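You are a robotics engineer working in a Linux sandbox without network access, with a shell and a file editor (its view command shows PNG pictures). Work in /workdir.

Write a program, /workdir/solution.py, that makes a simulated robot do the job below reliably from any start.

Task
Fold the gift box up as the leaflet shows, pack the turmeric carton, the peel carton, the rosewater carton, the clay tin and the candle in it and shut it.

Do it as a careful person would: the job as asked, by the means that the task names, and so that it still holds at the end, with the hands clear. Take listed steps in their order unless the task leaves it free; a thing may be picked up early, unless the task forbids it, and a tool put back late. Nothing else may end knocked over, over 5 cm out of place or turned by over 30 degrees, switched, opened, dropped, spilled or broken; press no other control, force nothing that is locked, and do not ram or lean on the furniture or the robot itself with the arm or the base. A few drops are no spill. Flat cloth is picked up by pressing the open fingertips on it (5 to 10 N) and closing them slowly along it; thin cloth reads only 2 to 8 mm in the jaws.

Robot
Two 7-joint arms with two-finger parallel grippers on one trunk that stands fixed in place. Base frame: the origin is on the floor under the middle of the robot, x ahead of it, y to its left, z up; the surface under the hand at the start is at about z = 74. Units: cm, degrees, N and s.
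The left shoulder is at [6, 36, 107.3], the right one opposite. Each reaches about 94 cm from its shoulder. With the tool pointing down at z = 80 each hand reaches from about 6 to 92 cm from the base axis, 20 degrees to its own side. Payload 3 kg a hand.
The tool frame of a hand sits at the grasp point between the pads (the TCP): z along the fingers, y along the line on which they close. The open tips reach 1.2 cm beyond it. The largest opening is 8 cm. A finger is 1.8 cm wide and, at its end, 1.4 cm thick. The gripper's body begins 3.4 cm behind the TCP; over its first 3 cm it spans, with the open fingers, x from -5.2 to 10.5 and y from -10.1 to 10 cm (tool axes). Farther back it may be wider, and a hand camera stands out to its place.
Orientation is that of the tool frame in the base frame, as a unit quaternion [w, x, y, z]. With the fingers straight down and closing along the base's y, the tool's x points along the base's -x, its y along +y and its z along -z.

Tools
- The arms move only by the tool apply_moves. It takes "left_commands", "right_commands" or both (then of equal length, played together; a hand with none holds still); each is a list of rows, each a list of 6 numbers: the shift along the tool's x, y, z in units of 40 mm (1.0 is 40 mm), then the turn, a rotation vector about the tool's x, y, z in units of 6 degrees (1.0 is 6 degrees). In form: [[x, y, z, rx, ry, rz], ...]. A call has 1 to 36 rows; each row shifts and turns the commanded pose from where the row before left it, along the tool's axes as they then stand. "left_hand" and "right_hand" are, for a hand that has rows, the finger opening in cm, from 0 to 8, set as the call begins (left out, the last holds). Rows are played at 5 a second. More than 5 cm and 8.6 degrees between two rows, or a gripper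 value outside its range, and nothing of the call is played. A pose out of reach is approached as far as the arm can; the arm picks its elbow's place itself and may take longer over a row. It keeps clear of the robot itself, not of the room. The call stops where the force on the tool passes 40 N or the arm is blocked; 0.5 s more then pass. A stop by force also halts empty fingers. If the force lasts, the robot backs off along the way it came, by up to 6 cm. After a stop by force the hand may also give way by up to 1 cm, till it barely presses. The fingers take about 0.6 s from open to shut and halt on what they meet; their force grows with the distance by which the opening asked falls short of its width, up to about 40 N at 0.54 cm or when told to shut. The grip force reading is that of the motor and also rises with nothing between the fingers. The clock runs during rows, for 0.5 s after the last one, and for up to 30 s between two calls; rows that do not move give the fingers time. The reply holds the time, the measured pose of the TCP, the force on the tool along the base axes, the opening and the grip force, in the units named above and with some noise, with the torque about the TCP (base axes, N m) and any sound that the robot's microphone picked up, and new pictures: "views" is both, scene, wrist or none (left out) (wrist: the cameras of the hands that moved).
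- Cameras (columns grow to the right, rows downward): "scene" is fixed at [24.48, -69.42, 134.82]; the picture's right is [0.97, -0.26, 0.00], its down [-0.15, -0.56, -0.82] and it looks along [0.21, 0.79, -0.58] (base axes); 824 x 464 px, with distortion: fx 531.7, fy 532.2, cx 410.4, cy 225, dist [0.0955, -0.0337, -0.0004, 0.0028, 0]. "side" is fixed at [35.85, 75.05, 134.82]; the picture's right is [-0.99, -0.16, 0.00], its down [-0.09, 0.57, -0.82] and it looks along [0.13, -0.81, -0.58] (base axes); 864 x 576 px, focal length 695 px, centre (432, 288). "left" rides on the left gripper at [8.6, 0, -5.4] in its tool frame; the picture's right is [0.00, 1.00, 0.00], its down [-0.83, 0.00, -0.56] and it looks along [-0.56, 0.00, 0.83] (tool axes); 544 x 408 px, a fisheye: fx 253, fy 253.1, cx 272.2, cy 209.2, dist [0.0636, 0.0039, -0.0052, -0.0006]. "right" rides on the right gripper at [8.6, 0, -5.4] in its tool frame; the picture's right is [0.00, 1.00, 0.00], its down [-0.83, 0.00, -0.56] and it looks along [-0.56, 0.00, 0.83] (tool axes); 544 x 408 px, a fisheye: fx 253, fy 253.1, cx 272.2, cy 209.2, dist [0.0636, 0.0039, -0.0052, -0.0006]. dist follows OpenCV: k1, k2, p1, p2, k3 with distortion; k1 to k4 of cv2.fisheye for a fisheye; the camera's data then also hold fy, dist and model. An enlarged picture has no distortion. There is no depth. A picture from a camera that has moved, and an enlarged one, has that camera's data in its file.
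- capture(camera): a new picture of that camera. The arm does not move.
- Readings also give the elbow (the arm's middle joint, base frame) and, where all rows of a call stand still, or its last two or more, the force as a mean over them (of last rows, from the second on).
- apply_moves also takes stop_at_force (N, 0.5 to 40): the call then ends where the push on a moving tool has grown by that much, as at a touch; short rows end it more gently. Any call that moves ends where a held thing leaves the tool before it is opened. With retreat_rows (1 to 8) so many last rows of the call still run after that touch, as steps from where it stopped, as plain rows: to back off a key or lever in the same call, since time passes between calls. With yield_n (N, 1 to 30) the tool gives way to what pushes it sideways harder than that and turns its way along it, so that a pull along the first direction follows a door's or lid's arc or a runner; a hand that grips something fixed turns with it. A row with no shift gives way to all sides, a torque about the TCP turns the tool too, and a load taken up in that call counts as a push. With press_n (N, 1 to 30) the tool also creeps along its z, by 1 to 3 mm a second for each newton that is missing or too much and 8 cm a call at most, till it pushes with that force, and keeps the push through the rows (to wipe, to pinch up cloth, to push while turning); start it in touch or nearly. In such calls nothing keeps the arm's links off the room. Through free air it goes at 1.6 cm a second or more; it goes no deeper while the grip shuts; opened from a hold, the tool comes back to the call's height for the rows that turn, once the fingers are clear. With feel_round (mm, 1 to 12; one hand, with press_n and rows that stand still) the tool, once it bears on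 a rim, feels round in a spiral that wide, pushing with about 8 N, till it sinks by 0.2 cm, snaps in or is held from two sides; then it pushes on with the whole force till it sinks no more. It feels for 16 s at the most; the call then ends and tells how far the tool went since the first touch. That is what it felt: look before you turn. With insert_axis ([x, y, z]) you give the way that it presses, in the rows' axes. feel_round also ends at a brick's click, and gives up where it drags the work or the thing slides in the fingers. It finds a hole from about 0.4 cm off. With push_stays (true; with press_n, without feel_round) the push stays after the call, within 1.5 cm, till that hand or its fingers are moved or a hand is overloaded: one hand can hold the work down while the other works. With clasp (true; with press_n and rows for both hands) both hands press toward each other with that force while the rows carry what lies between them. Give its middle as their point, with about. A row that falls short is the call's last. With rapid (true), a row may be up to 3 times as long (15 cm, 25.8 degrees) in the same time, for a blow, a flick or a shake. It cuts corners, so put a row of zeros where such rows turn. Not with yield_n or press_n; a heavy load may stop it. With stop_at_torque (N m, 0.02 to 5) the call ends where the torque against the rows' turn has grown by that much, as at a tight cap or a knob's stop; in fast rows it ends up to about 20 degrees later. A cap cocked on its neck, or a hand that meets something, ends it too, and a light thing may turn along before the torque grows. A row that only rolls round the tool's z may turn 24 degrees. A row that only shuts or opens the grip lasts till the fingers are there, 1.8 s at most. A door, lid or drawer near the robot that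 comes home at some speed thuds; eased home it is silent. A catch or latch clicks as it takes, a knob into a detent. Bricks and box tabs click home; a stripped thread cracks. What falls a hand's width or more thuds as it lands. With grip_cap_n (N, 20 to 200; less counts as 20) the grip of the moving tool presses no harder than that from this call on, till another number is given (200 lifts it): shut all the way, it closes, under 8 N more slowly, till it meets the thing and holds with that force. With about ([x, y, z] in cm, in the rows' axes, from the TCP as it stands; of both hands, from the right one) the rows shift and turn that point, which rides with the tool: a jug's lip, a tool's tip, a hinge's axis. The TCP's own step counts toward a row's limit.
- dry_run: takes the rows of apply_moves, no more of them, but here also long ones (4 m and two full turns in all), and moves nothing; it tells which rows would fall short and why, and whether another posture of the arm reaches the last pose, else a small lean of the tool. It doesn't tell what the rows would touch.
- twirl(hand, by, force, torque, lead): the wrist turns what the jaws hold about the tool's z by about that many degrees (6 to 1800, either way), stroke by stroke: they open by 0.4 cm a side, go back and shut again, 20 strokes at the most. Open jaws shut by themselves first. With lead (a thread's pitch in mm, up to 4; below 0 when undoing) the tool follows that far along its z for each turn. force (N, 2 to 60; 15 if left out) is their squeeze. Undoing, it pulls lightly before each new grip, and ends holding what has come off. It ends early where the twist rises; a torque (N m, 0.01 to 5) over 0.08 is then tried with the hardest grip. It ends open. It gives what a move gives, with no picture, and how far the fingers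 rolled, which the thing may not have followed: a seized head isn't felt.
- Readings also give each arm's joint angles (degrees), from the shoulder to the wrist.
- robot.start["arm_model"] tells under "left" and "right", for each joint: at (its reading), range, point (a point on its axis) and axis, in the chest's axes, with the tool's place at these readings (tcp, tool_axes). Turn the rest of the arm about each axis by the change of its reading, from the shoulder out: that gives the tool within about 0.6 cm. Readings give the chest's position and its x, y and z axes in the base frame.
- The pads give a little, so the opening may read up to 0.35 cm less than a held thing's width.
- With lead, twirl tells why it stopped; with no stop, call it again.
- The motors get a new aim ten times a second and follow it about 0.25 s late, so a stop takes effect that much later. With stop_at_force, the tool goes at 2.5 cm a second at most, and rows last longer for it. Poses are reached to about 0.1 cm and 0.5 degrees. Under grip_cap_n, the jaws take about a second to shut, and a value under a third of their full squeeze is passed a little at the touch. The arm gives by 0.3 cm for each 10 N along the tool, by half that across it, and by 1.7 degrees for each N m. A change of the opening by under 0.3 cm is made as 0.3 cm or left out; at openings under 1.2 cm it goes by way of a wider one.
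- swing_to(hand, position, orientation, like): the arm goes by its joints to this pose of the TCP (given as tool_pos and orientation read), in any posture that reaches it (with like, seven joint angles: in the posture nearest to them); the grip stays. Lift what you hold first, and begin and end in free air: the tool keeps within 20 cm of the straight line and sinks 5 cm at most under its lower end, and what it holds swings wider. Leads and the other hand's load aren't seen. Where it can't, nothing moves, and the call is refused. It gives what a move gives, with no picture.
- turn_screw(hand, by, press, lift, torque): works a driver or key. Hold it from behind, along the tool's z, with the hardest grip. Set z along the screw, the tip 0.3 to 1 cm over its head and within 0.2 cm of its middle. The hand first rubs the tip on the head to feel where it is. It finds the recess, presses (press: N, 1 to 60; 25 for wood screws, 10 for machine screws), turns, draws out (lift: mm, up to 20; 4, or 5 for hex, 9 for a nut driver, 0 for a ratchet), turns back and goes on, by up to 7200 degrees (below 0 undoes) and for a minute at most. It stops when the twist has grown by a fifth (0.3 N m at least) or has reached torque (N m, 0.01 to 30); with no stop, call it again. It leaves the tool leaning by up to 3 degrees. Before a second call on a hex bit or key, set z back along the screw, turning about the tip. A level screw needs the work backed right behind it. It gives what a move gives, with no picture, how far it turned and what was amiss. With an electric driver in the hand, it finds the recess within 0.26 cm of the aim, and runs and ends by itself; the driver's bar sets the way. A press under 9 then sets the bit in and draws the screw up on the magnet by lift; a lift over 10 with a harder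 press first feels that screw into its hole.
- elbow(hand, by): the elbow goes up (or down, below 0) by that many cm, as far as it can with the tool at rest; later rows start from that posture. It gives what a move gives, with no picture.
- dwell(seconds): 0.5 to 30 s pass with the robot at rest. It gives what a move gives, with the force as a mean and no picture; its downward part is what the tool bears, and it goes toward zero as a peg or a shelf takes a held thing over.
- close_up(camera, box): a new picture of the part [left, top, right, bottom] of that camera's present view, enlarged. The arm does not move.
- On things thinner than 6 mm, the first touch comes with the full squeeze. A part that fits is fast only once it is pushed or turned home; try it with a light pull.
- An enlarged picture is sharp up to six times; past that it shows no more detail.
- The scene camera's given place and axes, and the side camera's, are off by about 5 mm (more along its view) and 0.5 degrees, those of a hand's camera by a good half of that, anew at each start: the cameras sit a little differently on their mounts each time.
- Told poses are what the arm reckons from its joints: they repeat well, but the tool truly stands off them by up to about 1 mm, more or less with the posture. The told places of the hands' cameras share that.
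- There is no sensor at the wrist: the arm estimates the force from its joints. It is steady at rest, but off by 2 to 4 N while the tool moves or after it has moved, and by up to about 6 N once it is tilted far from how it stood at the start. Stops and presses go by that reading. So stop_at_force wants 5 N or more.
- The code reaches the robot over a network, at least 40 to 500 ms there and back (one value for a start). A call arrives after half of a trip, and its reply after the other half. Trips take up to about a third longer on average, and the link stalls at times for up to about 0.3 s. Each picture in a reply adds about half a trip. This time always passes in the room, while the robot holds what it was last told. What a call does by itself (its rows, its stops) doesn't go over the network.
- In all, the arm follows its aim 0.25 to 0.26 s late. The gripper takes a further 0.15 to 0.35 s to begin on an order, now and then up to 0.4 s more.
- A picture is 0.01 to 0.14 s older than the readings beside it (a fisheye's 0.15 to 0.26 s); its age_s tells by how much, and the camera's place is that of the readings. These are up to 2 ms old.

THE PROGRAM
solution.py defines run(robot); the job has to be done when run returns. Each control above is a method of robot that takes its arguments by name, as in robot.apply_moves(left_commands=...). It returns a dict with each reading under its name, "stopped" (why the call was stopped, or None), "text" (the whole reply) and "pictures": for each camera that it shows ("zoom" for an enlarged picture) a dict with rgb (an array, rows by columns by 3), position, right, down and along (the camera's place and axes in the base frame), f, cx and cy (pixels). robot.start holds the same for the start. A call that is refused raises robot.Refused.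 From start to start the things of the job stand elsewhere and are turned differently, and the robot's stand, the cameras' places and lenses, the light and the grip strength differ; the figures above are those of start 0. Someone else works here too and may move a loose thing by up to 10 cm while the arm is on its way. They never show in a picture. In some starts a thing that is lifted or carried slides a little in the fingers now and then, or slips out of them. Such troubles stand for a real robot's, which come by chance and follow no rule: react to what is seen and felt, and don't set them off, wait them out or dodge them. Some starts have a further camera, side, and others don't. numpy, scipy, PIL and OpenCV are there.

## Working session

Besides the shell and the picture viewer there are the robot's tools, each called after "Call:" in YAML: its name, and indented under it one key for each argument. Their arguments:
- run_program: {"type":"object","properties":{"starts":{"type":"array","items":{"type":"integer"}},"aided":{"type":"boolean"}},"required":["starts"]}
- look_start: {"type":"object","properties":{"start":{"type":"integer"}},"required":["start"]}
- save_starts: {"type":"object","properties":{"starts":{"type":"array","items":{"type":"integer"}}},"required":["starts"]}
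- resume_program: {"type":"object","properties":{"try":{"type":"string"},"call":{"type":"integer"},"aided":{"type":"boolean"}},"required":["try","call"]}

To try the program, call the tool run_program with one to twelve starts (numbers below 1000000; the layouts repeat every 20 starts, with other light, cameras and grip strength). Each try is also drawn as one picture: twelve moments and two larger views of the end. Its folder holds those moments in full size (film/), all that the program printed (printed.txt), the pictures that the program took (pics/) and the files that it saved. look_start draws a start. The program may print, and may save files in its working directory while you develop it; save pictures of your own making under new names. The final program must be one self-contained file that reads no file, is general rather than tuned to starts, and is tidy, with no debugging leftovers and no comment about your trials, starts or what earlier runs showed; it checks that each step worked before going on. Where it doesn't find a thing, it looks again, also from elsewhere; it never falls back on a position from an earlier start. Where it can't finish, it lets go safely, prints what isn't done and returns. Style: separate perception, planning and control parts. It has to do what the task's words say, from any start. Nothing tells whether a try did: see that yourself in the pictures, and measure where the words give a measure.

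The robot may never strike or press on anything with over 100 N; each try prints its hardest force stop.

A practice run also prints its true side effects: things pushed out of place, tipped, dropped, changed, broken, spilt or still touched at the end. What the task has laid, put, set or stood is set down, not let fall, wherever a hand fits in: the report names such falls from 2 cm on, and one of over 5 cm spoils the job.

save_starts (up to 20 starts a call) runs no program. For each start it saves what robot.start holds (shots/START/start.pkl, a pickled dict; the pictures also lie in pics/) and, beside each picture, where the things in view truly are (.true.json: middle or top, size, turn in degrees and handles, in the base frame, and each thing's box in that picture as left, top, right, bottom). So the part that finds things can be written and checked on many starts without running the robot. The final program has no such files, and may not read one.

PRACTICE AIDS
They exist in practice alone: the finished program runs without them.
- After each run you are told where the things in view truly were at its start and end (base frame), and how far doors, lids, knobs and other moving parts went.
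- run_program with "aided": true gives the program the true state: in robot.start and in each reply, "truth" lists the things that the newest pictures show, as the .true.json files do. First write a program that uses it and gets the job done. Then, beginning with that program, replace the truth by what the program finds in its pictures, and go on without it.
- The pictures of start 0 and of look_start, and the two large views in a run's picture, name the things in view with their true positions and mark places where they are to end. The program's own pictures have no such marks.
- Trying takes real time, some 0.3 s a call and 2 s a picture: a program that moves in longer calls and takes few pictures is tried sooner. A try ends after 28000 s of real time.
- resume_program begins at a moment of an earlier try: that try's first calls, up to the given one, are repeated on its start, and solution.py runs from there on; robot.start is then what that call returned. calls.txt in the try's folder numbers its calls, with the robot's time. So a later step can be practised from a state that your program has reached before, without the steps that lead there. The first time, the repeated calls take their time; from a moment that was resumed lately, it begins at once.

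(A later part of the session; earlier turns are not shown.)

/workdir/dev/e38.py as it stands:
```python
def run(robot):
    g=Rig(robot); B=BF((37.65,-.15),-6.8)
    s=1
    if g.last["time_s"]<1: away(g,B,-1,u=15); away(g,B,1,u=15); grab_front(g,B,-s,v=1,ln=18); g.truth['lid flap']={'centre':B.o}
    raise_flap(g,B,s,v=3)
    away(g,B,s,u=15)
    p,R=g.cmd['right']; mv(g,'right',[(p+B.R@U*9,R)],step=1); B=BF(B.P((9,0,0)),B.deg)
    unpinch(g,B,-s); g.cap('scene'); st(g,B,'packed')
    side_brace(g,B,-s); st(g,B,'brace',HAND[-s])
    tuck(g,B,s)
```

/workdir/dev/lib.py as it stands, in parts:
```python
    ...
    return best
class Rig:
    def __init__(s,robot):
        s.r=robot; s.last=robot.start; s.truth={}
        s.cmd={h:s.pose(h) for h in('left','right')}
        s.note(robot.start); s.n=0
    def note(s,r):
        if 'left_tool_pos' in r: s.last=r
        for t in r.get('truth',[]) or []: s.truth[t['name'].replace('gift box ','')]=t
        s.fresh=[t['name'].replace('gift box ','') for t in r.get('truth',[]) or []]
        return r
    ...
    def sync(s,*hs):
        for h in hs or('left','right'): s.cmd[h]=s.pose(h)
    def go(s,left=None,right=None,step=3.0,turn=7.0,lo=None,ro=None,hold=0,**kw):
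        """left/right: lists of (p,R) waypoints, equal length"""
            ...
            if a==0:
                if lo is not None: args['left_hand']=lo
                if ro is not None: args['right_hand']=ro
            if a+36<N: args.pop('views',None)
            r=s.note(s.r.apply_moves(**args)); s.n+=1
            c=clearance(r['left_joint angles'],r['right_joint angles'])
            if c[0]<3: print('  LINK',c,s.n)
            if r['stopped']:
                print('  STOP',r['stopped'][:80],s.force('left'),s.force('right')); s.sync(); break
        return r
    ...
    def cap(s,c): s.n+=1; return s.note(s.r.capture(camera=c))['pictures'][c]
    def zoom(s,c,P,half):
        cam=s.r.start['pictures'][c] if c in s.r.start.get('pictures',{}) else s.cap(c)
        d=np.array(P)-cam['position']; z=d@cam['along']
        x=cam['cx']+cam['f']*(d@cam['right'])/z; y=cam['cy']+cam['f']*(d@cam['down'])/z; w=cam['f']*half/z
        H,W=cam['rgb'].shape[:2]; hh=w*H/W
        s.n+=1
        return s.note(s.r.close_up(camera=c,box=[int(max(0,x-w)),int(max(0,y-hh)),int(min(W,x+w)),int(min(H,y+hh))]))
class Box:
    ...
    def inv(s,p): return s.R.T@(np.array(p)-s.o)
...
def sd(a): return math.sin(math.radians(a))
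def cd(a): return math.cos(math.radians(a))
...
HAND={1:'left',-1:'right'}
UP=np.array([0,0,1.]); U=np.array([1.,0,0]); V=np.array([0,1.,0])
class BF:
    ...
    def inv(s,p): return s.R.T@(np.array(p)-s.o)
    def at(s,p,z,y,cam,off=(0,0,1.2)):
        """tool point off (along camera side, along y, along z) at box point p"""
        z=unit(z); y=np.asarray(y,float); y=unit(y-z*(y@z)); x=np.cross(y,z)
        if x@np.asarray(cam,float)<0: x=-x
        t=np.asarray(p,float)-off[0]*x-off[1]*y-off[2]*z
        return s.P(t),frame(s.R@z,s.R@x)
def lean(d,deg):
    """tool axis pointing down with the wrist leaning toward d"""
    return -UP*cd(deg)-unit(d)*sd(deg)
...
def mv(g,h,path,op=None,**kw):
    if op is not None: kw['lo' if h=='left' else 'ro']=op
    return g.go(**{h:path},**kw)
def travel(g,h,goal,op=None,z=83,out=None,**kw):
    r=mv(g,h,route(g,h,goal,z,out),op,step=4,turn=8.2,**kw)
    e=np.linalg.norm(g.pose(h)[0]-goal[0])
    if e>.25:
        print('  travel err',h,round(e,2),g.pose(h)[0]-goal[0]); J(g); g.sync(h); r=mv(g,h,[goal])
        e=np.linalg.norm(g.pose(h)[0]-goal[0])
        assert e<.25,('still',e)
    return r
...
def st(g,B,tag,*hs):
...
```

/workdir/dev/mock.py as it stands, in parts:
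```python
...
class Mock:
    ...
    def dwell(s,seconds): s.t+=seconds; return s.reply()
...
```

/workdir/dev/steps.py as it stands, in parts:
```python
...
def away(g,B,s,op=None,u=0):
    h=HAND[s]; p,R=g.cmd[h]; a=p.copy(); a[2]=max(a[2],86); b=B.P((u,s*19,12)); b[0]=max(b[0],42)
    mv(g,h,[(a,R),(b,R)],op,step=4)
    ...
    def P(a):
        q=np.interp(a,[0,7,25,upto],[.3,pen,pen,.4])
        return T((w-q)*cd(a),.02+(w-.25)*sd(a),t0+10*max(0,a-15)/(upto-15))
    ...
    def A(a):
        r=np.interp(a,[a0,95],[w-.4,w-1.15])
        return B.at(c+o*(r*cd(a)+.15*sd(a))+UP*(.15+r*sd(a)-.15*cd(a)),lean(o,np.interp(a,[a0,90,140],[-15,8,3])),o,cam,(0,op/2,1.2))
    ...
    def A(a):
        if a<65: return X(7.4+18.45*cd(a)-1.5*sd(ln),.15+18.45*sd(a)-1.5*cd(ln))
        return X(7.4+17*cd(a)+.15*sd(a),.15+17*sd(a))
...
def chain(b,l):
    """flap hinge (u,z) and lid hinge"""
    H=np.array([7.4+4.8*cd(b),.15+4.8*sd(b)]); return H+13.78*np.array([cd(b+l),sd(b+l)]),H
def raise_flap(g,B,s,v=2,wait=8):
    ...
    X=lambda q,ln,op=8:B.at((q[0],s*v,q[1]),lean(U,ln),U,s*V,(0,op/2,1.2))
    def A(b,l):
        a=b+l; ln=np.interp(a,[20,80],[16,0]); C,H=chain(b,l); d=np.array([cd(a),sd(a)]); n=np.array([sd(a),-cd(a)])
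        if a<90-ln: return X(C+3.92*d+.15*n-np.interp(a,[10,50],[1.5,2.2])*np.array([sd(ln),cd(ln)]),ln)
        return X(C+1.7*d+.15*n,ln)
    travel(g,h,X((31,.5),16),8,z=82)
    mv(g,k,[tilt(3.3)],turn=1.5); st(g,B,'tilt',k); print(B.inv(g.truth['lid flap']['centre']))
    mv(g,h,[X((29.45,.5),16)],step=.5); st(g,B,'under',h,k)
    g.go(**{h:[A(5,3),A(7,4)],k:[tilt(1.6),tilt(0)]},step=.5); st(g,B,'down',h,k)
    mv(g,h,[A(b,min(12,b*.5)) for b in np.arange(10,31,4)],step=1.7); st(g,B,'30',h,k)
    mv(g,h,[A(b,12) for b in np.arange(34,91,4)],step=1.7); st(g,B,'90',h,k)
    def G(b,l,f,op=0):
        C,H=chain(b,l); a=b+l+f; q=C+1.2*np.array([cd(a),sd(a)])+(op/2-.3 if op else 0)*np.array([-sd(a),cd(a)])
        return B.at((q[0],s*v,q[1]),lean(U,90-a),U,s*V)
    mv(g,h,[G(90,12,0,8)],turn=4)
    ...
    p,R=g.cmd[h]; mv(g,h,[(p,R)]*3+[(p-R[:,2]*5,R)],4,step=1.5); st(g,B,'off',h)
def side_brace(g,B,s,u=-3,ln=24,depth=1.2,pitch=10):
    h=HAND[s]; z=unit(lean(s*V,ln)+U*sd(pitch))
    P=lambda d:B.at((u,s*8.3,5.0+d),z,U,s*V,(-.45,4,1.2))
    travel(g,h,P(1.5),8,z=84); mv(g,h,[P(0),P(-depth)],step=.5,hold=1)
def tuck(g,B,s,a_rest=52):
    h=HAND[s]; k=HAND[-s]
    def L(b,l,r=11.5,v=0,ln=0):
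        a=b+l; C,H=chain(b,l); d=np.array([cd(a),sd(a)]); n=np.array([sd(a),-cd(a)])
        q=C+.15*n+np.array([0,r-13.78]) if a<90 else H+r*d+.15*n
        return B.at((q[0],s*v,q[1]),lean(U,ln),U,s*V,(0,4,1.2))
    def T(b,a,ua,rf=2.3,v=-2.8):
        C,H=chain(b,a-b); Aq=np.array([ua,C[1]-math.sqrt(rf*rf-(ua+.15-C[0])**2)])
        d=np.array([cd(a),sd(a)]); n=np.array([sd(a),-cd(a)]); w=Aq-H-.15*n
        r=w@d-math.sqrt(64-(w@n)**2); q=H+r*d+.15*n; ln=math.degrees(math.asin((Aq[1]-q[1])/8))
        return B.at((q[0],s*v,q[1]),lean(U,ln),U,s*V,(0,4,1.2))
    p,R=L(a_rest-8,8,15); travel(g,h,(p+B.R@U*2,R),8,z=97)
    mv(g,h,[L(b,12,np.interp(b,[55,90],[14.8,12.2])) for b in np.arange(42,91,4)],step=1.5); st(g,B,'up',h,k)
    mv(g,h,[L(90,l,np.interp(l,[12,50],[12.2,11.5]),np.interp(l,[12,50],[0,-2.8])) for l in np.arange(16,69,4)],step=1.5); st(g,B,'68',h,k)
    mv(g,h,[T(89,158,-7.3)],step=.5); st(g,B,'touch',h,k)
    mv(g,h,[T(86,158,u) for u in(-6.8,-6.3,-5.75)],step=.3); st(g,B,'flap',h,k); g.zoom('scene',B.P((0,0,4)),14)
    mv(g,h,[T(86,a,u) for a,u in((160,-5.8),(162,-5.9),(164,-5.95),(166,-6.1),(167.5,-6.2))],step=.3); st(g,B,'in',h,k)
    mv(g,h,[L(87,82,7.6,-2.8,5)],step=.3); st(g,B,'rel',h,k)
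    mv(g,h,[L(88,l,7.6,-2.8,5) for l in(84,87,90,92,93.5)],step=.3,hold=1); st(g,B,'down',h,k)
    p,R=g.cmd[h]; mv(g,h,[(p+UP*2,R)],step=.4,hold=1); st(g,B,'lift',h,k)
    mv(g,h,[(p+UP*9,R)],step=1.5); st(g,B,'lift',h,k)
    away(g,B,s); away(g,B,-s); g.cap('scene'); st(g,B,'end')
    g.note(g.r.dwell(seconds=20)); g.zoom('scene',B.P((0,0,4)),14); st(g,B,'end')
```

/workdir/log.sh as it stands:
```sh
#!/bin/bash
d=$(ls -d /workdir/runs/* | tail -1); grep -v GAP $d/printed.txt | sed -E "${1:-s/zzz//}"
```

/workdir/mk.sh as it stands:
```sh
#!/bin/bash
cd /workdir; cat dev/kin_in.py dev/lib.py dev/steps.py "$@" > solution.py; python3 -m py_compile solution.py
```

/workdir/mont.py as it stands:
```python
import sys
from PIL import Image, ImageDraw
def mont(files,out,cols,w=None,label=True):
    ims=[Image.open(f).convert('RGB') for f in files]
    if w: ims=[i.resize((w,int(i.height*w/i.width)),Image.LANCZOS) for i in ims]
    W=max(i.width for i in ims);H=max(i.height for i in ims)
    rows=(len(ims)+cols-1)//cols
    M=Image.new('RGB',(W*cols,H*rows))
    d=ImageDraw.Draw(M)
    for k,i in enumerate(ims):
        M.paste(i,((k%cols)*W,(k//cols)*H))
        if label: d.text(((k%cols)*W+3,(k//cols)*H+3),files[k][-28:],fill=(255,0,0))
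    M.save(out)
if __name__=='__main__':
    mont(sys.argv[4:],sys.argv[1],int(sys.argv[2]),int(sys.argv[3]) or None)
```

```bash
cd /workdir && python3 - <<'E'
s=open('dev/steps.py').read()
a=s.index("    def A(b,l):\n        a=b+l; ln=np.interp(a,[20,80]"); b=s.index("    def G(b,l,f,op=0):")
s=s[:a]+'''    def A(b,l):
        a=b+l; ln=np.interp(a,[10,58,85,102],[16,32,25,0]); C,H=chain(b,l); d=np.array([cd(a),sd(a)]); n=np.array([sd(a),-cd(a)])
        if a<90-ln: return X(C+3.92*d+.15*n-np.interp(a,[5,58],[1.9,1.1])*np.array([sd(ln),cd(ln)]),ln)
        return X(C+np.interp(a,[58,100],[2.8,1.5])*d+.15*n,ln)
    travel(g,h,X((31,.5),16),8,z=82)
    mv(g,k,[tilt(4.6)],turn=1.5); st(g,B,'tilt',k); print(B.inv(g.truth['lid flap']['centre']))
    mv(g,h,[X((29.35,.5),16)],step=.5); st(g,B,'under',h,k)
    g.go(**{h:[A(5,3),A(7,4)],k:[tilt(2.3),tilt(0)]},step=.5); st(g,B,'down',h,k)
    mv(g,h,[A(b,min(12,b*.5)) for b in np.arange(10,31,4)],step=1.7); st(g,B,'30',h,k)
    mv(g,h,[A(b,12) for b in np.arange(34,59,4)],step=1.7); st(g,B,'58',h,k)
    mv(g,h,[A(b,12) for b in np.arange(62,91,4)],step=1.7); st(g,B,'90',h,k)
    assert g.truth['lid']['pivot'][2]>78 and g.truth['lid']['centre'][2]>83
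'''+s[b:]
open('dev/steps.py','w').write(s)
E
sed -i "s/g.truth\['lid flap'\]={'centre':B.o}/g.truth['lid flap']=g.truth['lid']={'centre':B.o+99,'pivot':B.o+99}/" dev/e38.py
./mk.sh dev/e38.py && python3 dev/mock.py | tail -30
```

```text
7 tilt; [ 86.58 110.03  99.  ]
8 under; 9 down; 10 30; 11 58; 12 90; 17 straddle; 18 fold; 19 fold; 20 back; 21 off; 25 packed; 27 brace; 29 up; 30 68; 31 touch; 32 flap; 34 in; 35 rel; 36 down; 37 lift; 38 lift; 41 end; 42 end; done
```

Call:
resume_program:
  try: "047_start3"
  call: 197
  aided: true

```text
start 3: the program ran to its end; ended at 696 s after 41 calls; force stops 6, the hardest at 50 N; side effects: none; picture: runs/048_start3/film.png
truly, at the start (base frame, cm): gift box middle [45.1, -0.8, 74.1], turned -96.0 degrees; turmeric carton middle [51.7, 15.2, 74.9], turned -16.0 degrees; gift box inside top [45.3, -0.8, 74.3], turned -96.0 degrees; peel carton middle [40.9, 24.1, 74.9], turned 159.0 degrees; rosewater carton middle [50.3, 22.2, 74.9], turned 11.0 degrees; clay tin middle [43.6, -24.2, 74.8], turned 99.0 degrees; candle middle [56.2, -21.9, 74.8], turned -135.0 degrees; gift box left side middle [46.2, 9.8, 74.1], turned to -0.0 degrees (shut 90.0, open 0.0); gift box left front ear middle [36.3, 10.7, 74.1], turned to -0.0 degrees (shut 90.0, open 0.0); gift box left back ear middle [55.9, 8.8, 74.1], turned to 0.0 degrees (shut 90.0, open 0.0); gift box right back ear middle [53.8, -12.2, 74.1], turned to 0.0 degrees (shut 90.0, open 0.0); gift box right side middle [44.1, -11.3, 74.1], turned to -0.0 degrees (shut 90.0, open 0.0); gift box right lid wing middle [63.5, -12.2, 74.1], turned to 0.0 degrees (shut 90.0, open 0.0); gift box right front ear middle [34.2, -10.3, 74.1],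 turned to -0.0 degrees (shut 90.0, open 0.0); gift box left lid wing middle [65.4, 6.8, 74.1], turned to 0.0 degrees (shut 90.0, open 0.0); gift box front wall middle [35.4, 0.2, 74.1], turned to -0.0 degrees (shut 90.0, open 0.0)
truly, at the end (base frame, cm): gift box middle [45.5, -1.7, 74.1], turned -95.0 degrees; turmeric carton middle [51.7, 15.2, 74.9], turned -16.0 degrees; gift box inside top [45.6, -1.7, 74.3], turned -95.0 degrees; peel carton middle [40.9, 24.1, 74.9], turned 159.0 degrees; rosewater carton middle [50.3, 22.2, 74.9], turned 11.0 degrees; clay tin middle [43.6, -24.2, 74.8], turned 99.0 degrees; candle middle [56.2, -21.9, 74.8], turned -135.0 degrees; gift box right side middle [44.8, -9.8, 76.6], turned to 91.6 degrees (shut 90.0, open 0.0); gift box right lid wing middle [54.4, -10.1, 85.1], turned to 94.2 degrees (shut 90.0, open 0.0); gift box left lid wing middle [55.7, 5.0, 85.1], turned to 95.1 degrees (shut 90.0, open 0.0); gift box left side middle [46.1, 6.3, 76.6], turned to 91.6 degrees (shut 90.0, open 0.0); gift box right back ear middle [52.1, -7.7, 76.5], turned to 88.5 degrees (shut 90.0, open 0.0); gift box left back ear middle [53.0, 3.0, 76.5], turned to 88.2 degrees (shut 90.0, open 0.0); gift box wall top middle [38.4, -1.1, 79.0], turned to 81.5 degrees (shut 90.0, open 0.0); gift box lid middle [56.8, -2.7, 84.6], turned to 35.4 degrees (shut 90.0, open 0.0); gift box inner wall middle [38.8, -1.2, 76.7], turned to 97.6 degrees (shut 90.0, open 0.0)
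truly, parts that move: gift box left side turns from 90 (shut) to 0 (open) degrees: -0 at the start, -0 to 91.6 on the way, 91.6 at the end; gift box left front ear turns from 90 (shut) to 0 (open) degrees: -0 at the start, -0 to -0 on the way, -0 at the end; gift box left back ear turns from 90 (shut) to 0 (open) degrees: 0 at the start, 0 to 88.2 on the way, 88.2 at the end; gift box right back ear turns from 90 (shut) to 0 (open) degrees: 0 at the start, 0 to 88.5 on the way, 88.5 at the end; gift box right side turns from 90 (shut) to 0 (open) degrees: -0 at the start, -0 to 91.6 on the way, 91.6 at the end; gift box right lid wing turns from 90 (shut) to 0 (open) degrees: 0 at the start, 0 to 94.9 on the way, 94.2 at the end; gift box right front ear turns from 90 (shut) to 0 (open) degrees: -0 at the start, -0 to 90 on the way, 89.6 at the end; gift box left lid wing turns from 90 (shut) to 0 (open) degrees: 0 at the start, 0 to 96 on the way, 95.1 at the end
3 rlw=95 rs=92 bw~71 | box(-1.0 -0.6 0.2) y2 t0 ['stops so far: 1, the hardest at 47 N']
  STOP stopped in row 5 (left hand): the force on the tool passed its limit at 48 N (th [-1.7  0.   4. ] [ 0.8 -3.2  3.3]
[26 658s] touch: L t(-2.35 -1.62 15.68) e(0.00 0.00 0.00)0 F(-1.7 -0.2 4.0) o7.94 R t(-6.83 -8.49 4.13) e(0.00 0.00 0.00)0 F(1.2 -3.1 3.3) o7.99 | lid=63 bw~70 | box(-1.0 -0.5 0.1) y2 t0 ['stops so far: 2, the hardest at 48 N']
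  STOP stopped in row 6 (left hand): the force on the tool passed its limit at 48 N (th [-1.  -0.6  2.3] [ 2.  -2.1  2.4]
[27 660s] flap: L t(-2.09 -1.75 15.61) e(0.00 0.00 0.00)0 F(-0.9 -0.7 2.3) o7.94 R t(-6.80 -8.55 4.16) e(0.00 0.00 0.00)0 F(2.2 -1.8 2.4) o7.99 | llw=95 lid=63 bw~67 | box(-0.8 -0.7 0.1) y2 t0 ['stops so far: 3, the hardest at 48 N']
  STOP stopped in row 7 (left hand): the force on the tool passed its limit at 50 N (th [-1.9  0.5  3.5] [ 1.8 -2.1  6.2]
[30 662s] in: L t(-1.72 -1.85 15.52) e(0.00 0.00 0.00)0 F(-1.9 0.3 3.5) o7.94 R t(-6.84 -8.54 4.17) e(0.00 0.00 0.00)0 F(2.0 -1.9 6.2) o7.99 | lid=64 bw~64 | box(-0.6 -0.7 0.1) y1 t0 ['stops so far: 4, the hardest at 50 N']
  STOP stopped in row 6 (left hand): the force on the tool passed its limit at 47 N (th [-2.2  2.2  4.7] [ 0.2 -1.9  5.4]
[31 664s] rel: L t(-1.64 -1.92 15.46) e(0.00 0.00 0.00)0 F(-2.4 1.9 4.7) o7.94 R t(-6.81 -8.56 4.17) e(0.00 0.00 0.00)0 F(0.4 -1.9 5.4) o7.99 | lid=64 bw~63 | box(-0.6 -0.8 0.1) y1 t0 ['stops so far: 5, the hardest at 50 N']
  STOP stopped in row 6 (left hand): the force on the tool passed its limit at 47 N (th [0.4 2.2 5.4] [-0.5 -1.9  3.1]
[32 666s] down: L t(-1.51 -1.96 15.42) e(0.00 0.00 0.00)0 F(0.1 2.2 5.4) o7.95 R t(-6.82 -8.56 4.17) e(0.00 0.00 0.00)0 F(-0.3 -1.9 3.1) o7.99 | lid=65 bw~63 | box(-0.6 -0.8 0.1) y2 t0 ['stops so far: 6, the hardest at 50 N']
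[33 668s] lift: L t(-1.62 -1.97 17.36) e(-0.09 -0.01 -0.06)1 F(-0.1 1.0 -1.0) o7.95 R t(-6.75 -8.57 4.18) e(0.08 -0.01 0.01)0 F(0.8 0.1 2.8) o7.99 | lid=46 rlw=94 bw~80 | box(-1.0 -0.7 0.2) y2 t0 ['stops so far: 6, the hardest at 50 N']
[34 669s] lift: L t(-1.52 -1.97 24.38) e(0.01 -0.01 -0.04)1 F(0.3 0.5 0.1) o7.95 R t(-6.74 -8.58 4.18) e(0.08 -0.02 0.01)0 F(0.8 -0.4 3.2) o7.99 | bw=48 | box(-1.0 -0.6 0.1) y2 t0 ['stops so far: 6, the hardest at 50 N']
[37 674s] end: | lbe=88 ls=92 lid=35 bw~59 | box(-1.0 -0.6 0.1) y2 t0 ['stops so far: 6, the hardest at 50 N']
[39 695s] end: | lid=35 bw~59 | box(-1.0 -0.6 0.1) y2 t0 ['stops so far: 6, the hardest at 50 N']
```

```bash
cd /workdir && ./log.sh | head -14 | cut -c1-260
```

```text
[2 600s] tilt: R t(-7.25 -1.26 1.80) e(-0.01 -0.04 0.00)0 F(1.5 -0.1 1.7) o0.92 | fw=90 iw=99 llw=95 ls=90 rfe=90 rs=90 wt=81 bw~17 | box(-0.1 0.0 0.7) y1 t4 
[27.83  0.15  2.5 ]
[3 601s] under: L t(25.60 3.07 1.66) e(0.09 0.07 0.05)0 F(-0.4 -0.6 -0.2) o7.99 R t(-7.24 -1.27 1.80) e(-0.00 -0.05 0.00)0 F(1.6 -0.5 1.8) o0.92 |  bw~17 | box(-0.1 0.0 0.7) y1 t4 
[4 603s] down: L t(25.36 3.05 3.40) e(0.13 0.05 0.04)0 F(-0.3 1.8 -1.3) o7.99 R t(-7.08 -1.25 1.77) e(0.00 -0.03 0.00)0 F(-1.8 -0.6 0.1) o0.92 | lid=5 bw~7 | box(0.0 0.1 0.2) y1 t0 
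[5 605s] 30: L t(20.63 3.05 15.00) e(-0.01 0.06 0.12)0 F(1.7 0.6 -0.2) o7.99 R t(-7.04 -1.25 1.79) e(0.04 -0.03 0.02)1 F(1.0 0.7 2.0) o0.94 | fw=90 lid=14 lf=3 bw~31 | box(0.0 0.1 0.4) y1 t1 
[6 608s] 58: L t(12.12 3.04 21.38) e(-0.01 0.05 0.05)0 F(0.6 -0.1 1.7) o7.99 R t(-7.10 -1.25 1.78) e(-0.02 -0.03 0.01)1 F(0.3 -1.4 1.8) o0.94 | lid=13 bw~58 | box(0.0 0.1 0.3) y-0 t1 
[7 610s] 90: L t(0.48 3.06 19.94) e(0.11 0.06 0.01)0 F(-0.1 0.9 0.4) o7.99 R t(-7.12 -1.25 1.78) e(-0.03 -0.03 0.01)0 F(1.7 -2.6 -0.2) o0.94 | fw=90 lid=11 bw~90 | box(0.0 0.1 0.2) y-0 t0 
[12 626s] straddle: L t(4.32 2.99 19.69) e(0.04 -0.01 0.08)0 F(-0.4 0.8 -0.7) o0.64 R t(-7.08 -1.26 1.77) e(0.00 -0.04 0.00)0 F(0.6 -0.1 1.5) o0.92 | lid=10 lf=2 bw~90 | box(0.0 0.1 0.2) y-0 t0 
  LINK (2.8, 'L5.9', 'L6.4') 13
[13 629s] fold: L t(15.35 2.95 17.74) e(-0.03 -0.06 0.00)0 F(-0.4 0.6 0.1) o0.62 R t(-7.09 -1.26 1.77) e(0.00 -0.04 0.00)0 F(2.3 -1.0 1.9) o0.94 | lid=6 lf=35 bw~60 | box(0.0 0.1 0.2) y-0 t0 
  LINK (1.5, 'L5.9', 'L8.26') 14
  STOP stopped in row 8 (left hand): the held thing left the tool; the commanded pose i [1.9 1.4 2.6] [-0.9 -1.1  2.4]
[14 632s] fold: L t(22.85 3.08 10.83) e(0.00 0.00 0.00)0 F(1.7 1.6 2.6) o0.62 R t(-7.16 -1.25 1.83) e(0.00 0.00 0.00)0 F(-0.8 -1.2 2.4) o0.94 | lid=2 lf=78 bw~31 | box(-0.1 0.0 0.2) y1 t0 
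[15 635s] back: L t(18.89 2.97 15.53) e(-0.09 -0.03 -0.07)0 F(0.6 0.2 -1.5) o0.55 R t(-7.14 -1.26 1.83) e(0.02 -0.01 0.00)0 F(1.3 1.7 0.4) o0.92 | lid=1 lf=41 bw~51 | box(-0.1 0.0 0.2) y1 t0 
```

```bash
cd /workdir && ./log.sh | sed -n 15,24p | cut -c1-260; python3 mont.py v/m.png 3 600 runs/048_start3/film/0[2-7]*.png
```

```text
[16 637s] off: L t(17.98 3.01 20.41) e(-0.04 0.01 -0.10)0 F(0.2 0.0 -0.7) o3.95 | lf=40 bw~44 | box(-0.1 0.0 0.2) y1 t0 
[20 644s] packed: | iw=98 lbe=87 rbe=88 | box(-0.1 0.0 0.1) y1 t0 
[22 648s] brace: R t(-6.90 -8.44 3.96) e(0.01 -0.02 0.96)2 F(1.0 -0.5 31.2) o7.99 |  | box(-0.1 0.0 0.2) y1 t1 
[24 654s] up: L t(0.91 -0.07 17.03) e(-0.11 -0.07 0.12)1 F(-0.6 1.1 3.0) o7.95 R t(-6.87 -8.36 3.97) e(0.03 0.06 0.97)2 F(1.1 0.3 29.9) o7.99 | lid=53 rlw=94 bw~59 | box(-0.1 0.0 0.2) y1 t0 
  STOP stopped in row 8 (left hand): the force on the tool passed its limit at 47 N (th [-1.9  2.2  3.6] [ 1.7  1.4 11. ]
[25 656s] 68: L t(-2.55 -1.52 15.69) e(0.00 0.00 0.00)0 F(-2.1 2.0 3.6) o7.95 R t(-6.94 -8.48 4.13) e(0.00 0.00 0.00)0 F(1.5 1.6 11.0) o7.99 | llw=96 lid=63 rlw=95 rs=92 bw~71 | box(-1.0 -0.6 0.2) y2 t0 ['stops so far: 1, the hardest at 47 N']
  STOP stopped in row 5 (left hand): the force on the tool passed its limit at 48 N (th [-1.7  0.   4. ] [ 0.8 -3.2  3.3]
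[26 658s] touch: L t(-2.35 -1.62 15.68) e(0.00 0.00 0.00)0 F(-1.7 -0.2 4.0) o7.94 R t(-6.83 -8.49 4.13) e(0.00 0.00 0.00)0 F(1.2 -3.1 3.3) o7.99 | lid=63 bw~70 | box(-1.0 -0.5 0.1) y2 t0 ['stops so far: 2, the hardest at 48 N']
  STOP stopped in row 6 (left hand): the force on the tool passed its limit at 48 N (th [-1.  -0.6  2.3] [ 2.  -2.1  2.4]
[27 660s] flap: L t(-2.09 -1.75 15.61) e(0.00 0.00 0.00)0 F(-0.9 -0.7 2.3) o7.94 R t(-6.80 -8.55 4.16) e(0.00 0.00 0.00)0 F(2.2 -1.8 2.4) o7.99 | llw=95 lid=63 bw~67 | box(-0.8 -0.7 0.1) y2 t0 ['stops so far: 3, the hardest at 48 N']
```

View /workdir/v/m.png

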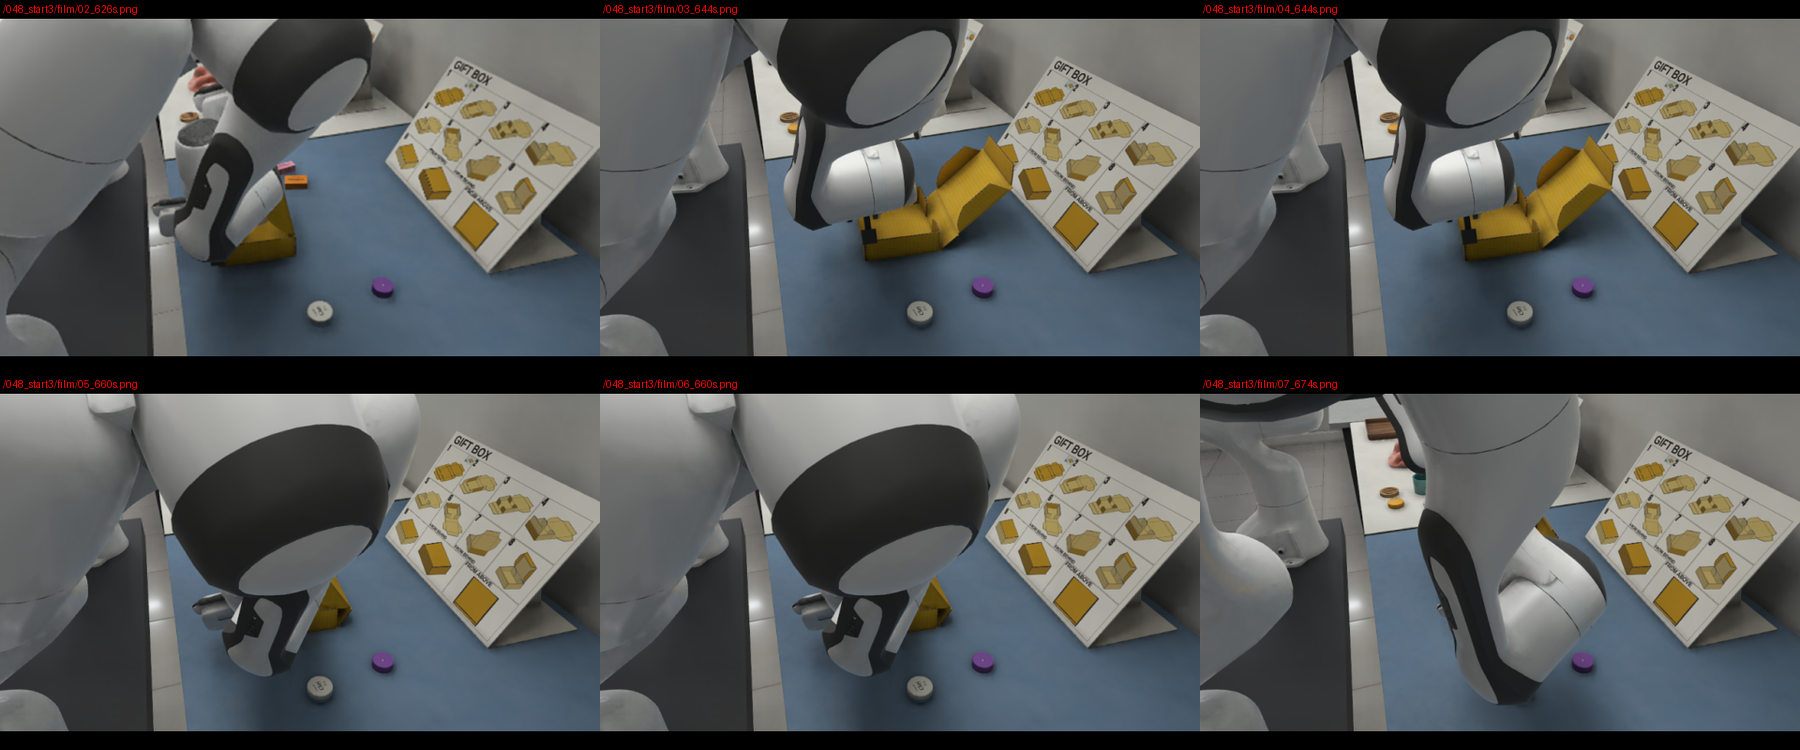

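```bash
cd /workdir && python3 - <<'E'
s=open('dev/steps.py').read()
a=s.index("    def G(b,l,f,op=0):"); b=s.index("def side_brace")
s=s[:a]+'''    def G(b,l,f,op=0,sl=0):
        C,H=chain(b,l); a=b+l+f; q=C+1.5*np.array([cd(a),sd(a)])+(op/2-.15 if op else 0)*np.array([-sd(a),cd(a)])
        z=lean(U,90-a); return B.at((q[0],s*v,q[1]),z*cd(sl)-s*V*sd(sl),np.cross(z,V),s*V)
    mv(g,h,[G(90,12,0,8,15)],turn=4)
    for op in(6,4,2): mv(g,h,[G(90,12,0,op,15)],op,step=1.2)
    mv(g,h,[G(90,12,0,0,15)]*3,.6); mv(g,h,[G(90,12,0,0,15)]*4,0,grip_cap_n=20); st(g,B,'straddle',h,k)
    F=lambda b:G(b,15,np.interp(b,[10,90],[101,0]),0,15)
    mv(g,h,[F(b) for b in np.arange(86,49,-4)]); st(g,B,'fold',h,k)
    mv(g,h,[F(b) for b in np.arange(46,9,-4)],hold=10); st(g,B,'fold',h,k)
    mv(g,h,[G(b,15,f,0,15) for b,f in zip(np.linspace(10,33,8),np.linspace(101,58,8))]); st(g,B,'back',h,k)
    p,R=g.cmd[h]; mv(g,h,[(p,R)]*3+[(p-R[:,2]*5,R)],4,step=1.5); st(g,B,'off',h)
'''+s[b:]
a=s.index("def tuck(")
s=s[:a]+'''def tuck(g,B,s,a_rest=44,f0=58):
    h=HAND[s]; k=HAND[-s]; vv=-2.8
    X=lambda q,v,ln:B.at((q[0],s*v,q[1]),lean(U,ln),U,s*V,(0,4,1.2))
    dn=lambda a:(np.array([cd(a),sd(a)]),np.array([sd(a),-cd(a)]))
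    def Fl(b,l,rf,v=0,ln=0):
        C,H=chain(b,l); d,n=dn(b+l+f0); return X(C+rf*d+.15*n,v,ln)
    def L(b,l,r,ln=0):
        C,H=chain(b,l); d,n=dn(b+l); return X(H+r*d+.15*n,vv,ln)
    def T(b,a,f,rf=2.3,gap=0):
        C,H=chain(b,a-b); d,n=dn(a+f); Aq=C+rf*d+.15*n
        d,n=dn(a); w=Aq-H-(.15+gap)*n
        r=w@d-math.sqrt(64-(w@n)**2); q=H+r*d+(.15+gap)*n
        return X(q,vv,math.degrees(math.asin((Aq[1]-q[1])/8)))
    p,R=Fl(a_rest-10,10,1,0,5); travel(g,h,(p+B.R@U*2.5,R),8,z=97)
    mv(g,h,[Fl(b,10,np.interp(b,[35,90],[1,1.7]),0,5) for b in np.arange(a_rest-10,91,4)],step=1.5); st(g,B,'up',h,k)
    assert g.truth['lid']['now']<25
    mv(g,h,[Fl(90,l,np.interp(l,[14,30,50],[1.7,1.7,0]),np.interp(l,[12,50],[0,vv]),5) for l in np.arange(14,51,4)],step=1.5); st(g,B,'50',h,k)
    mv(g,h,[L(90,l,r,0) for l,r in((54,13.5),(58,12.5),(62,11))],step=1); st(g,B,'62',h,k)
    mv(g,h,[T(89,154,f0-4)],step=.5); st(g,B,'touch',h,k)
    mv(g,h,[T(86,154,f) for f in np.arange(f0,81,4)],step=.3); st(g,B,'flap',h,k)
    mv(g,h,[T(85,a,f) for a,f in((154,85),(155,90),(156,95),(158,101))],step=.3); st(g,B,'flap',h,k)
    mv(g,h,[T(86,a,f) for a,f in((160,101),(162,100),(164,97),(166,94),(167.5,92))],step=.3); st(g,B,'in',h,k)
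    mv(g,h,[L(87,82,7.6,5)],step=.3); st(g,B,'rel',h,k)
    mv(g,h,[L(88,l,7.6,7) for l in(84,87,90,92,93.5)],step=.3,hold=1); st(g,B,'down',h,k)
    p,R=g.cmd[h]; mv(g,h,[(p+UP*2,R)],step=.4,hold=1); st(g,B,'lift',h,k)
    mv(g,h,[(p+UP*9,R)],step=1.5); st(g,B,'lift',h,k)
    away(g,B,s); away(g,B,-s); g.cap('scene'); st(g,B,'end')
    g.note(g.r.dwell(seconds=20)); g.zoom('scene',B.P((0,0,4)),14); st(g,B,'end')
'''
open('dev/steps.py','w').write(s)
l=open('dev/lib.py').read()
l=l.replace("s.sync(); break","s.sync(); assert not STRICT,'stopped'; break").replace("class Rig:","STRICT=True\nclass Rig:")
open('dev/lib.py','w').write(l)
E
sed -i "s/{'centre':B.o+99,'pivot':B.o+99}/{'centre':B.o+99,'pivot':B.o+99,'now':0}/" dev/e38.py
./mk.sh dev/e38.py && python3 dev/mock.py | tail -30
```

```text
7 tilt; [ 86.58 110.03  99.  ]
8 under; 9 down; 10 30; 11 58; 12 90; 18 straddle; 19 fold; 20 fold; 21 back; 22 off; 26 packed; 28 brace; 30 up; 31 50; 32 62; 33 touch; 34 flap; 35 flap; 36 in; 37 rel; 38 down; 39 lift; 40 lift; 43 end; 44 end; done
```

Call:
resume_program:
  try: "048_start3"
  call: 197
  aided: true

```text
start 3: the program ran to its end; ended at 694 s after 41 calls; force stops 0; side effects: none; picture: runs/049_start3/film.png
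truly, at the start (base frame, cm): gift box middle [45.1, -0.8, 74.1], turned -96.0 degrees; turmeric carton middle [51.7, 15.2, 74.9], turned -16.0 degrees; gift box inside top [45.3, -0.8, 74.3], turned -96.0 degrees; peel carton middle [40.9, 24.1, 74.9], turned 159.0 degrees; rosewater carton middle [50.3, 22.2, 74.9], turned 11.0 degrees; clay tin middle [43.6, -24.2, 74.8], turned 99.0 degrees; candle middle [56.2, -21.9, 74.8], turned -135.0 degrees; gift box left side middle [46.2, 9.8, 74.1], turned to -0.0 degrees (shut 90.0, open 0.0); gift box left front ear middle [36.3, 10.7, 74.1], turned to -0.0 degrees (shut 90.0, open 0.0); gift box left back ear middle [55.9, 8.8, 74.1], turned to 0.0 degrees (shut 90.0, open 0.0); gift box right back ear middle [53.8, -12.2, 74.1], turned to 0.0 degrees (shut 90.0, open 0.0); gift box right side middle [44.1, -11.3, 74.1], turned to -0.0 degrees (shut 90.0, open 0.0); gift box right lid wing middle [63.5, -12.2, 74.1], turned to 0.0 degrees (shut 90.0, open 0.0); gift box right front ear middle [34.2, -10.3, 74.1], turned to -0.0 degrees (shut 90.0, open 0.0); gift box left lid wing middle [65.4, 6.8, 74.1], turned to 0.0 degrees (shut 90.0, open 0.0); gift box front wall middle [35.4, 0.2, 74.1], turned to -0.0 degrees (shut 90.0, open 0.0)
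truly, at the end (base frame, cm): gift box middle [46.7, -1.2, 74.1], turned -97.0 degrees; turmeric carton middle [51.7, 15.2, 74.9], turned -16.0 degrees; gift box inside top [46.8, -1.2, 74.3], turned -97.0 degrees; peel carton middle [40.9, 24.1, 74.9], turned 159.0 degrees; rosewater carton middle [50.3, 22.2, 74.9], turned 11.0 degrees; clay tin middle [43.6, -24.2, 74.8], turned 99.0 degrees; candle middle [56.2, -21.9, 74.8], turned -135.0 degrees; gift box right side middle [45.7, -9.2, 76.6], turned to 90.9 degrees (shut 90.0, open 0.0); gift box left side middle [47.6, 6.9, 76.6], turned to 90.1 degrees (shut 90.0, open 0.0); gift box right back ear middle [53.1, -7.4, 76.5], turned to 88.5 degrees (shut 90.0, open 0.0); gift box left back ear middle [54.4, 3.4, 76.5], turned to 87.4 degrees (shut 90.0, open 0.0); gift box right lid wing middle [60.0, -10.3, 82.3], turned to 94.1 degrees (shut 90.0, open 0.0); gift box left lid wing middle [61.7, 4.7, 82.3], turned to 95.1 degrees (shut 90.0, open 0.0); gift box wall top middle [39.6, -0.3, 79.0], turned to 81.5 degrees (shut 90.0, open 0.0); gift box inner wall middle [40.0, -0.4, 76.7], turned to 97.6 degrees (shut 90.0, open 0.0); gift box front wall middle [39.3, -0.3, 76.6], turned to 89.5 degrees (shut 90.0, open 0.0)
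truly, parts that move: gift box left side turns from 90 (shut) to 0 (open) degrees: -0 at the start, -0 to 90.1 on the way, 90.1 at the end; gift box left front ear turns from 90 (shut) to 0 (open) degrees: -0 at the start, -0 to -0 on the way, -0 at the end; gift box left back ear turns from 90 (shut) to 0 (open) degrees: 0 at the start, 0 to 87.4 on the way, 87.4 at the end; gift box right back ear turns from 90 (shut) to 0 (open) degrees: 0 at the start, 0 to 88.9 on the way, 88.5 at the end; gift box right side turns from 90 (shut) to 0 (open) degrees: -0 at the start, -0 to 91.6 on the way, 90.9 at the end; gift box right lid wing turns from 90 (shut) to 0 (open) degrees: 0 at the start, 0 to 94.2 on the way, 94.1 at the end; gift box right front ear turns from 90 (shut) to 0 (open) degrees: -0 at the start, -0 to 90 on the way, 89.6 at the end; gift box left lid wing turns from 90 (shut) to 0 (open) degrees: 0 at the start, 0 to 95.2 on the way, 95.1 at the end
1.25 1.77) e(0.01 -0.03 0.00)1 F(0.7 -0.3 1.7) o0.92 | lf=62 bw~44 | box(0.0 0.1 0.2) y-0 t0 
[17 631s] off: L t(18.93 4.40 19.11) e(0.03 0.10 0.03)0 F(-0.7 0.0 -0.2) o3.99 | lf=57 bw~39 | box(0.0 0.1 0.2) y-0 t0 
[21 637s] packed: | iw=98 lbe=87 rbe=88 | box(0.0 0.0 0.1) y-0 t0 
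[23 641s] brace: R t(-6.95 -8.33 3.99) e(-0.04 0.10 0.99)2 F(1.2 0.3 29.6) o7.99 |  | box(0.0 0.0 0.2) y-0 t0 
[25 648s] up: L t(-0.43 0.05 19.74) e(0.06 0.05 0.10)0 F(0.8 0.1 1.5) o7.99 R t(-6.95 -8.32 3.98) e(-0.04 0.11 0.98)2 F(3.1 -0.4 30.4) o7.99 | lid=8 lf=64 rlw=94 bw~89 | box(-0.0 0.1 0.1) y1 t0 
[26 651s] 50: L t(-7.24 -2.73 14.47) e(-0.06 0.07 0.18)0 F(-1.3 1.9 2.0) o7.98 R t(-6.91 -8.41 3.97) e(-0.01 0.02 0.97)2 F(1.8 -5.9 30.7) o7.99 | lid=58 lf=93 rs=92 bw~71 | box(0.0 0.0 0.6) y-0 t3 
[27 653s] 62: L t(-6.19 -2.69 10.51) e(0.04 0.11 0.26)1 F(-1.7 2.2 5.9) o7.99 R t(-6.91 -8.30 3.98) e(-0.00 0.13 0.98)2 F(0.8 -1.9 30.4) o7.99 | lid=70 lf=97 bw~48 | box(0.0 0.0 0.2) y-0 t1 
[28 655s] touch: L t(-3.04 -2.76 9.38) e(0.04 0.04 0.18)1 F(-1.1 -0.1 1.8) o7.99 R t(-6.91 -8.30 3.98) e(-0.00 0.13 0.98)2 F(0.7 -2.5 30.5) o7.99 | lf=118 | box(0.0 0.0 0.2) y-0 t0 
[29 657s] flap: L t(-2.24 -2.75 8.80) e(-0.02 0.05 0.16)0 F(-2.4 0.5 2.6) o7.99 R t(-6.91 -8.31 3.98) e(0.00 0.12 0.98)2 F(0.7 -2.8 30.5) o7.99 | lf=120 | box(0.0 0.0 0.2) y-0 t0 
[30 659s] flap: L t(-1.51 -2.72 7.73) e(0.05 0.09 0.17)0 F(-0.9 -0.2 -0.2) o7.99 R t(-6.90 -8.34 3.98) e(0.00 0.09 0.98)2 F(1.4 -2.3 29.5) o7.99 | bw=13 | box(0.0 0.0 0.2) y-0 t0 
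[31 661s] in: L t(-2.30 -2.73 6.24) e(0.01 0.06 0.17)0 F(0.0 0.8 0.1) o7.99 R t(-6.90 -8.34 3.98) e(0.00 0.09 0.98)2 F(2.0 -1.4 29.0) o7.99 | bw=13 | box(0.0 0.0 0.2) y-0 t0 
[32 663s] rel: L t(-3.77 -2.73 7.01) e(-0.01 0.07 0.13)0 F(-0.9 -0.7 -0.2) o7.99 R t(-6.90 -8.34 3.98) e(0.00 0.09 0.98)2 F(1.9 -1.5 29.2) o7.99 | bw=13 | box(0.0 0.0 0.2) y-0 t0 
[33 665s] down: L t(-3.97 -2.76 5.49) e(0.03 0.04 0.10)0 F(-0.7 0.7 -0.4) o7.99 R t(-6.90 -8.35 3.98) e(0.01 0.08 0.98)2 F(1.8 -1.5 28.9) o7.99 | bw=13 | box(0.1 0.0 0.2) y-0 t0 
[34 667s] lift: L t(-3.97 -2.80 7.53) e(0.03 0.00 0.14)0 F(-0.7 1.0 -0.5) o7.99 R t(-6.90 -8.34 3.98) e(0.00 0.09 0.98)2 F(2.1 -1.5 28.9) o7.99 | bw=13 | box(0.1 0.0 0.2) y-0 t0 
[35 669s] lift: L t(-3.96 -2.67 14.58) e(0.04 0.12 0.19)0 F(-1.0 0.4 -0.8) o7.99 R t(-6.90 -8.34 3.98) e(0.00 0.09 0.98)2 F(0.7 0.9 28.9) o7.99 | bw=13 | box(0.1 0.0 0.2) y-0 t0 
[38 673s] end: |  | box(0.1 0.0 0.1) y-0 t0 
[40 694s] end: |  | box(0.1 0.0 0.1) y-0 t0
```

```bash
cd /workdir && ./log.sh 's/ o7.9[0-9]//g' | sed -n 7,17p | cut -c1-260
```

```text
[7 610s] 90: L t(0.45 3.01 19.95) e(0.08 0.01 0.02)1 F(0.5 2.3 0.3) R t(-7.10 -1.26 1.77) e(-0.01 -0.04 0.00)0 F(1.2 0.7 0.4) o0.92 | fw=90 lid=11 bw~90 | box(0.0 0.1 0.2) y-0 t0 
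[13 619s] straddle: L t(4.28 3.06 19.96) e(0.06 0.06 0.06)0 F(-0.3 1.6 -0.8) o0.29 R t(-7.11 -1.25 1.76) e(-0.02 -0.03 -0.01)0 F(1.5 -1.3 -0.2) o0.92 | lid=10 lf=1 bw~90 | box(0.0 0.1 0.2) y-0 t0 
[14 621s] fold: L t(15.72 3.02 17.74) e(0.06 0.02 0.07)0 F(0.1 0.1 1.4) o0.29 R t(-7.11 -1.26 1.76) e(-0.03 -0.04 -0.01)0 F(2.5 -0.4 1.1) o0.92 | lid=6 lf=52 bw~57 | box(-0.1 0.0 0.2) y-0 t0 
[15 626s] fold: L t(23.79 3.06 8.15) e(0.06 0.06 0.13)0 F(2.7 1.1 2.8) o0.29 R t(-7.13 -1.26 1.78) e(-0.04 -0.03 0.01)0 F(1.1 -0.4 2.0) o0.92 | lf=104 bw~22 | box(-0.1 0.0 0.2) y-0 t0 
[16 628s] back: L t(20.32 3.06 14.52) e(0.09 0.06 0.08)0 F(-0.1 1.8 -0.9) o0.29 R t(-7.07 -1.25 1.77) e(0.01 -0.03 0.00)1 F(0.7 -0.3 1.7) o0.92 | lf=62 bw~44 | box(0.0 0.1 0.2) y-0 t0 
[17 631s] off: L t(18.93 4.40 19.11) e(0.03 0.10 0.03)0 F(-0.7 0.0 -0.2) o3.99 | lf=57 bw~39 | box(0.0 0.1 0.2) y-0 t0 
[21 637s] packed: | iw=98 lbe=87 rbe=88 | box(0.0 0.0 0.1) y-0 t0 
[23 641s] brace: R t(-6.95 -8.33 3.99) e(-0.04 0.10 0.99)2 F(1.2 0.3 29.6) |  | box(0.0 0.0 0.2) y-0 t0 
[25 648s] up: L t(-0.43 0.05 19.74) e(0.06 0.05 0.10)0 F(0.8 0.1 1.5) R t(-6.95 -8.32 3.98) e(-0.04 0.11 0.98)2 F(3.1 -0.4 30.4) | lid=8 lf=64 rlw=94 bw~89 | box(-0.0 0.1 0.1) y1 t0 
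[26 651s] 50: L t(-7.24 -2.73 14.47) e(-0.06 0.07 0.18)0 F(-1.3 1.9 2.0) R t(-6.91 -8.41 3.97) e(-0.01 0.02 0.97)2 F(1.8 -5.9 30.7) | lid=58 lf=93 rs=92 bw~71 | box(0.0 0.0 0.6) y-0 t3 
[27 653s] 62: L t(-6.19 -2.69 10.51) e(0.04 0.11 0.26)1 F(-1.7 2.2 5.9) R t(-6.91 -8.30 3.98) e(-0.00 0.13 0.98)2 F(0.8 -1.9 30.4) | lid=70 lf=97 bw~48 | box(0.0 0.0 0.2) y-0 t1 
```

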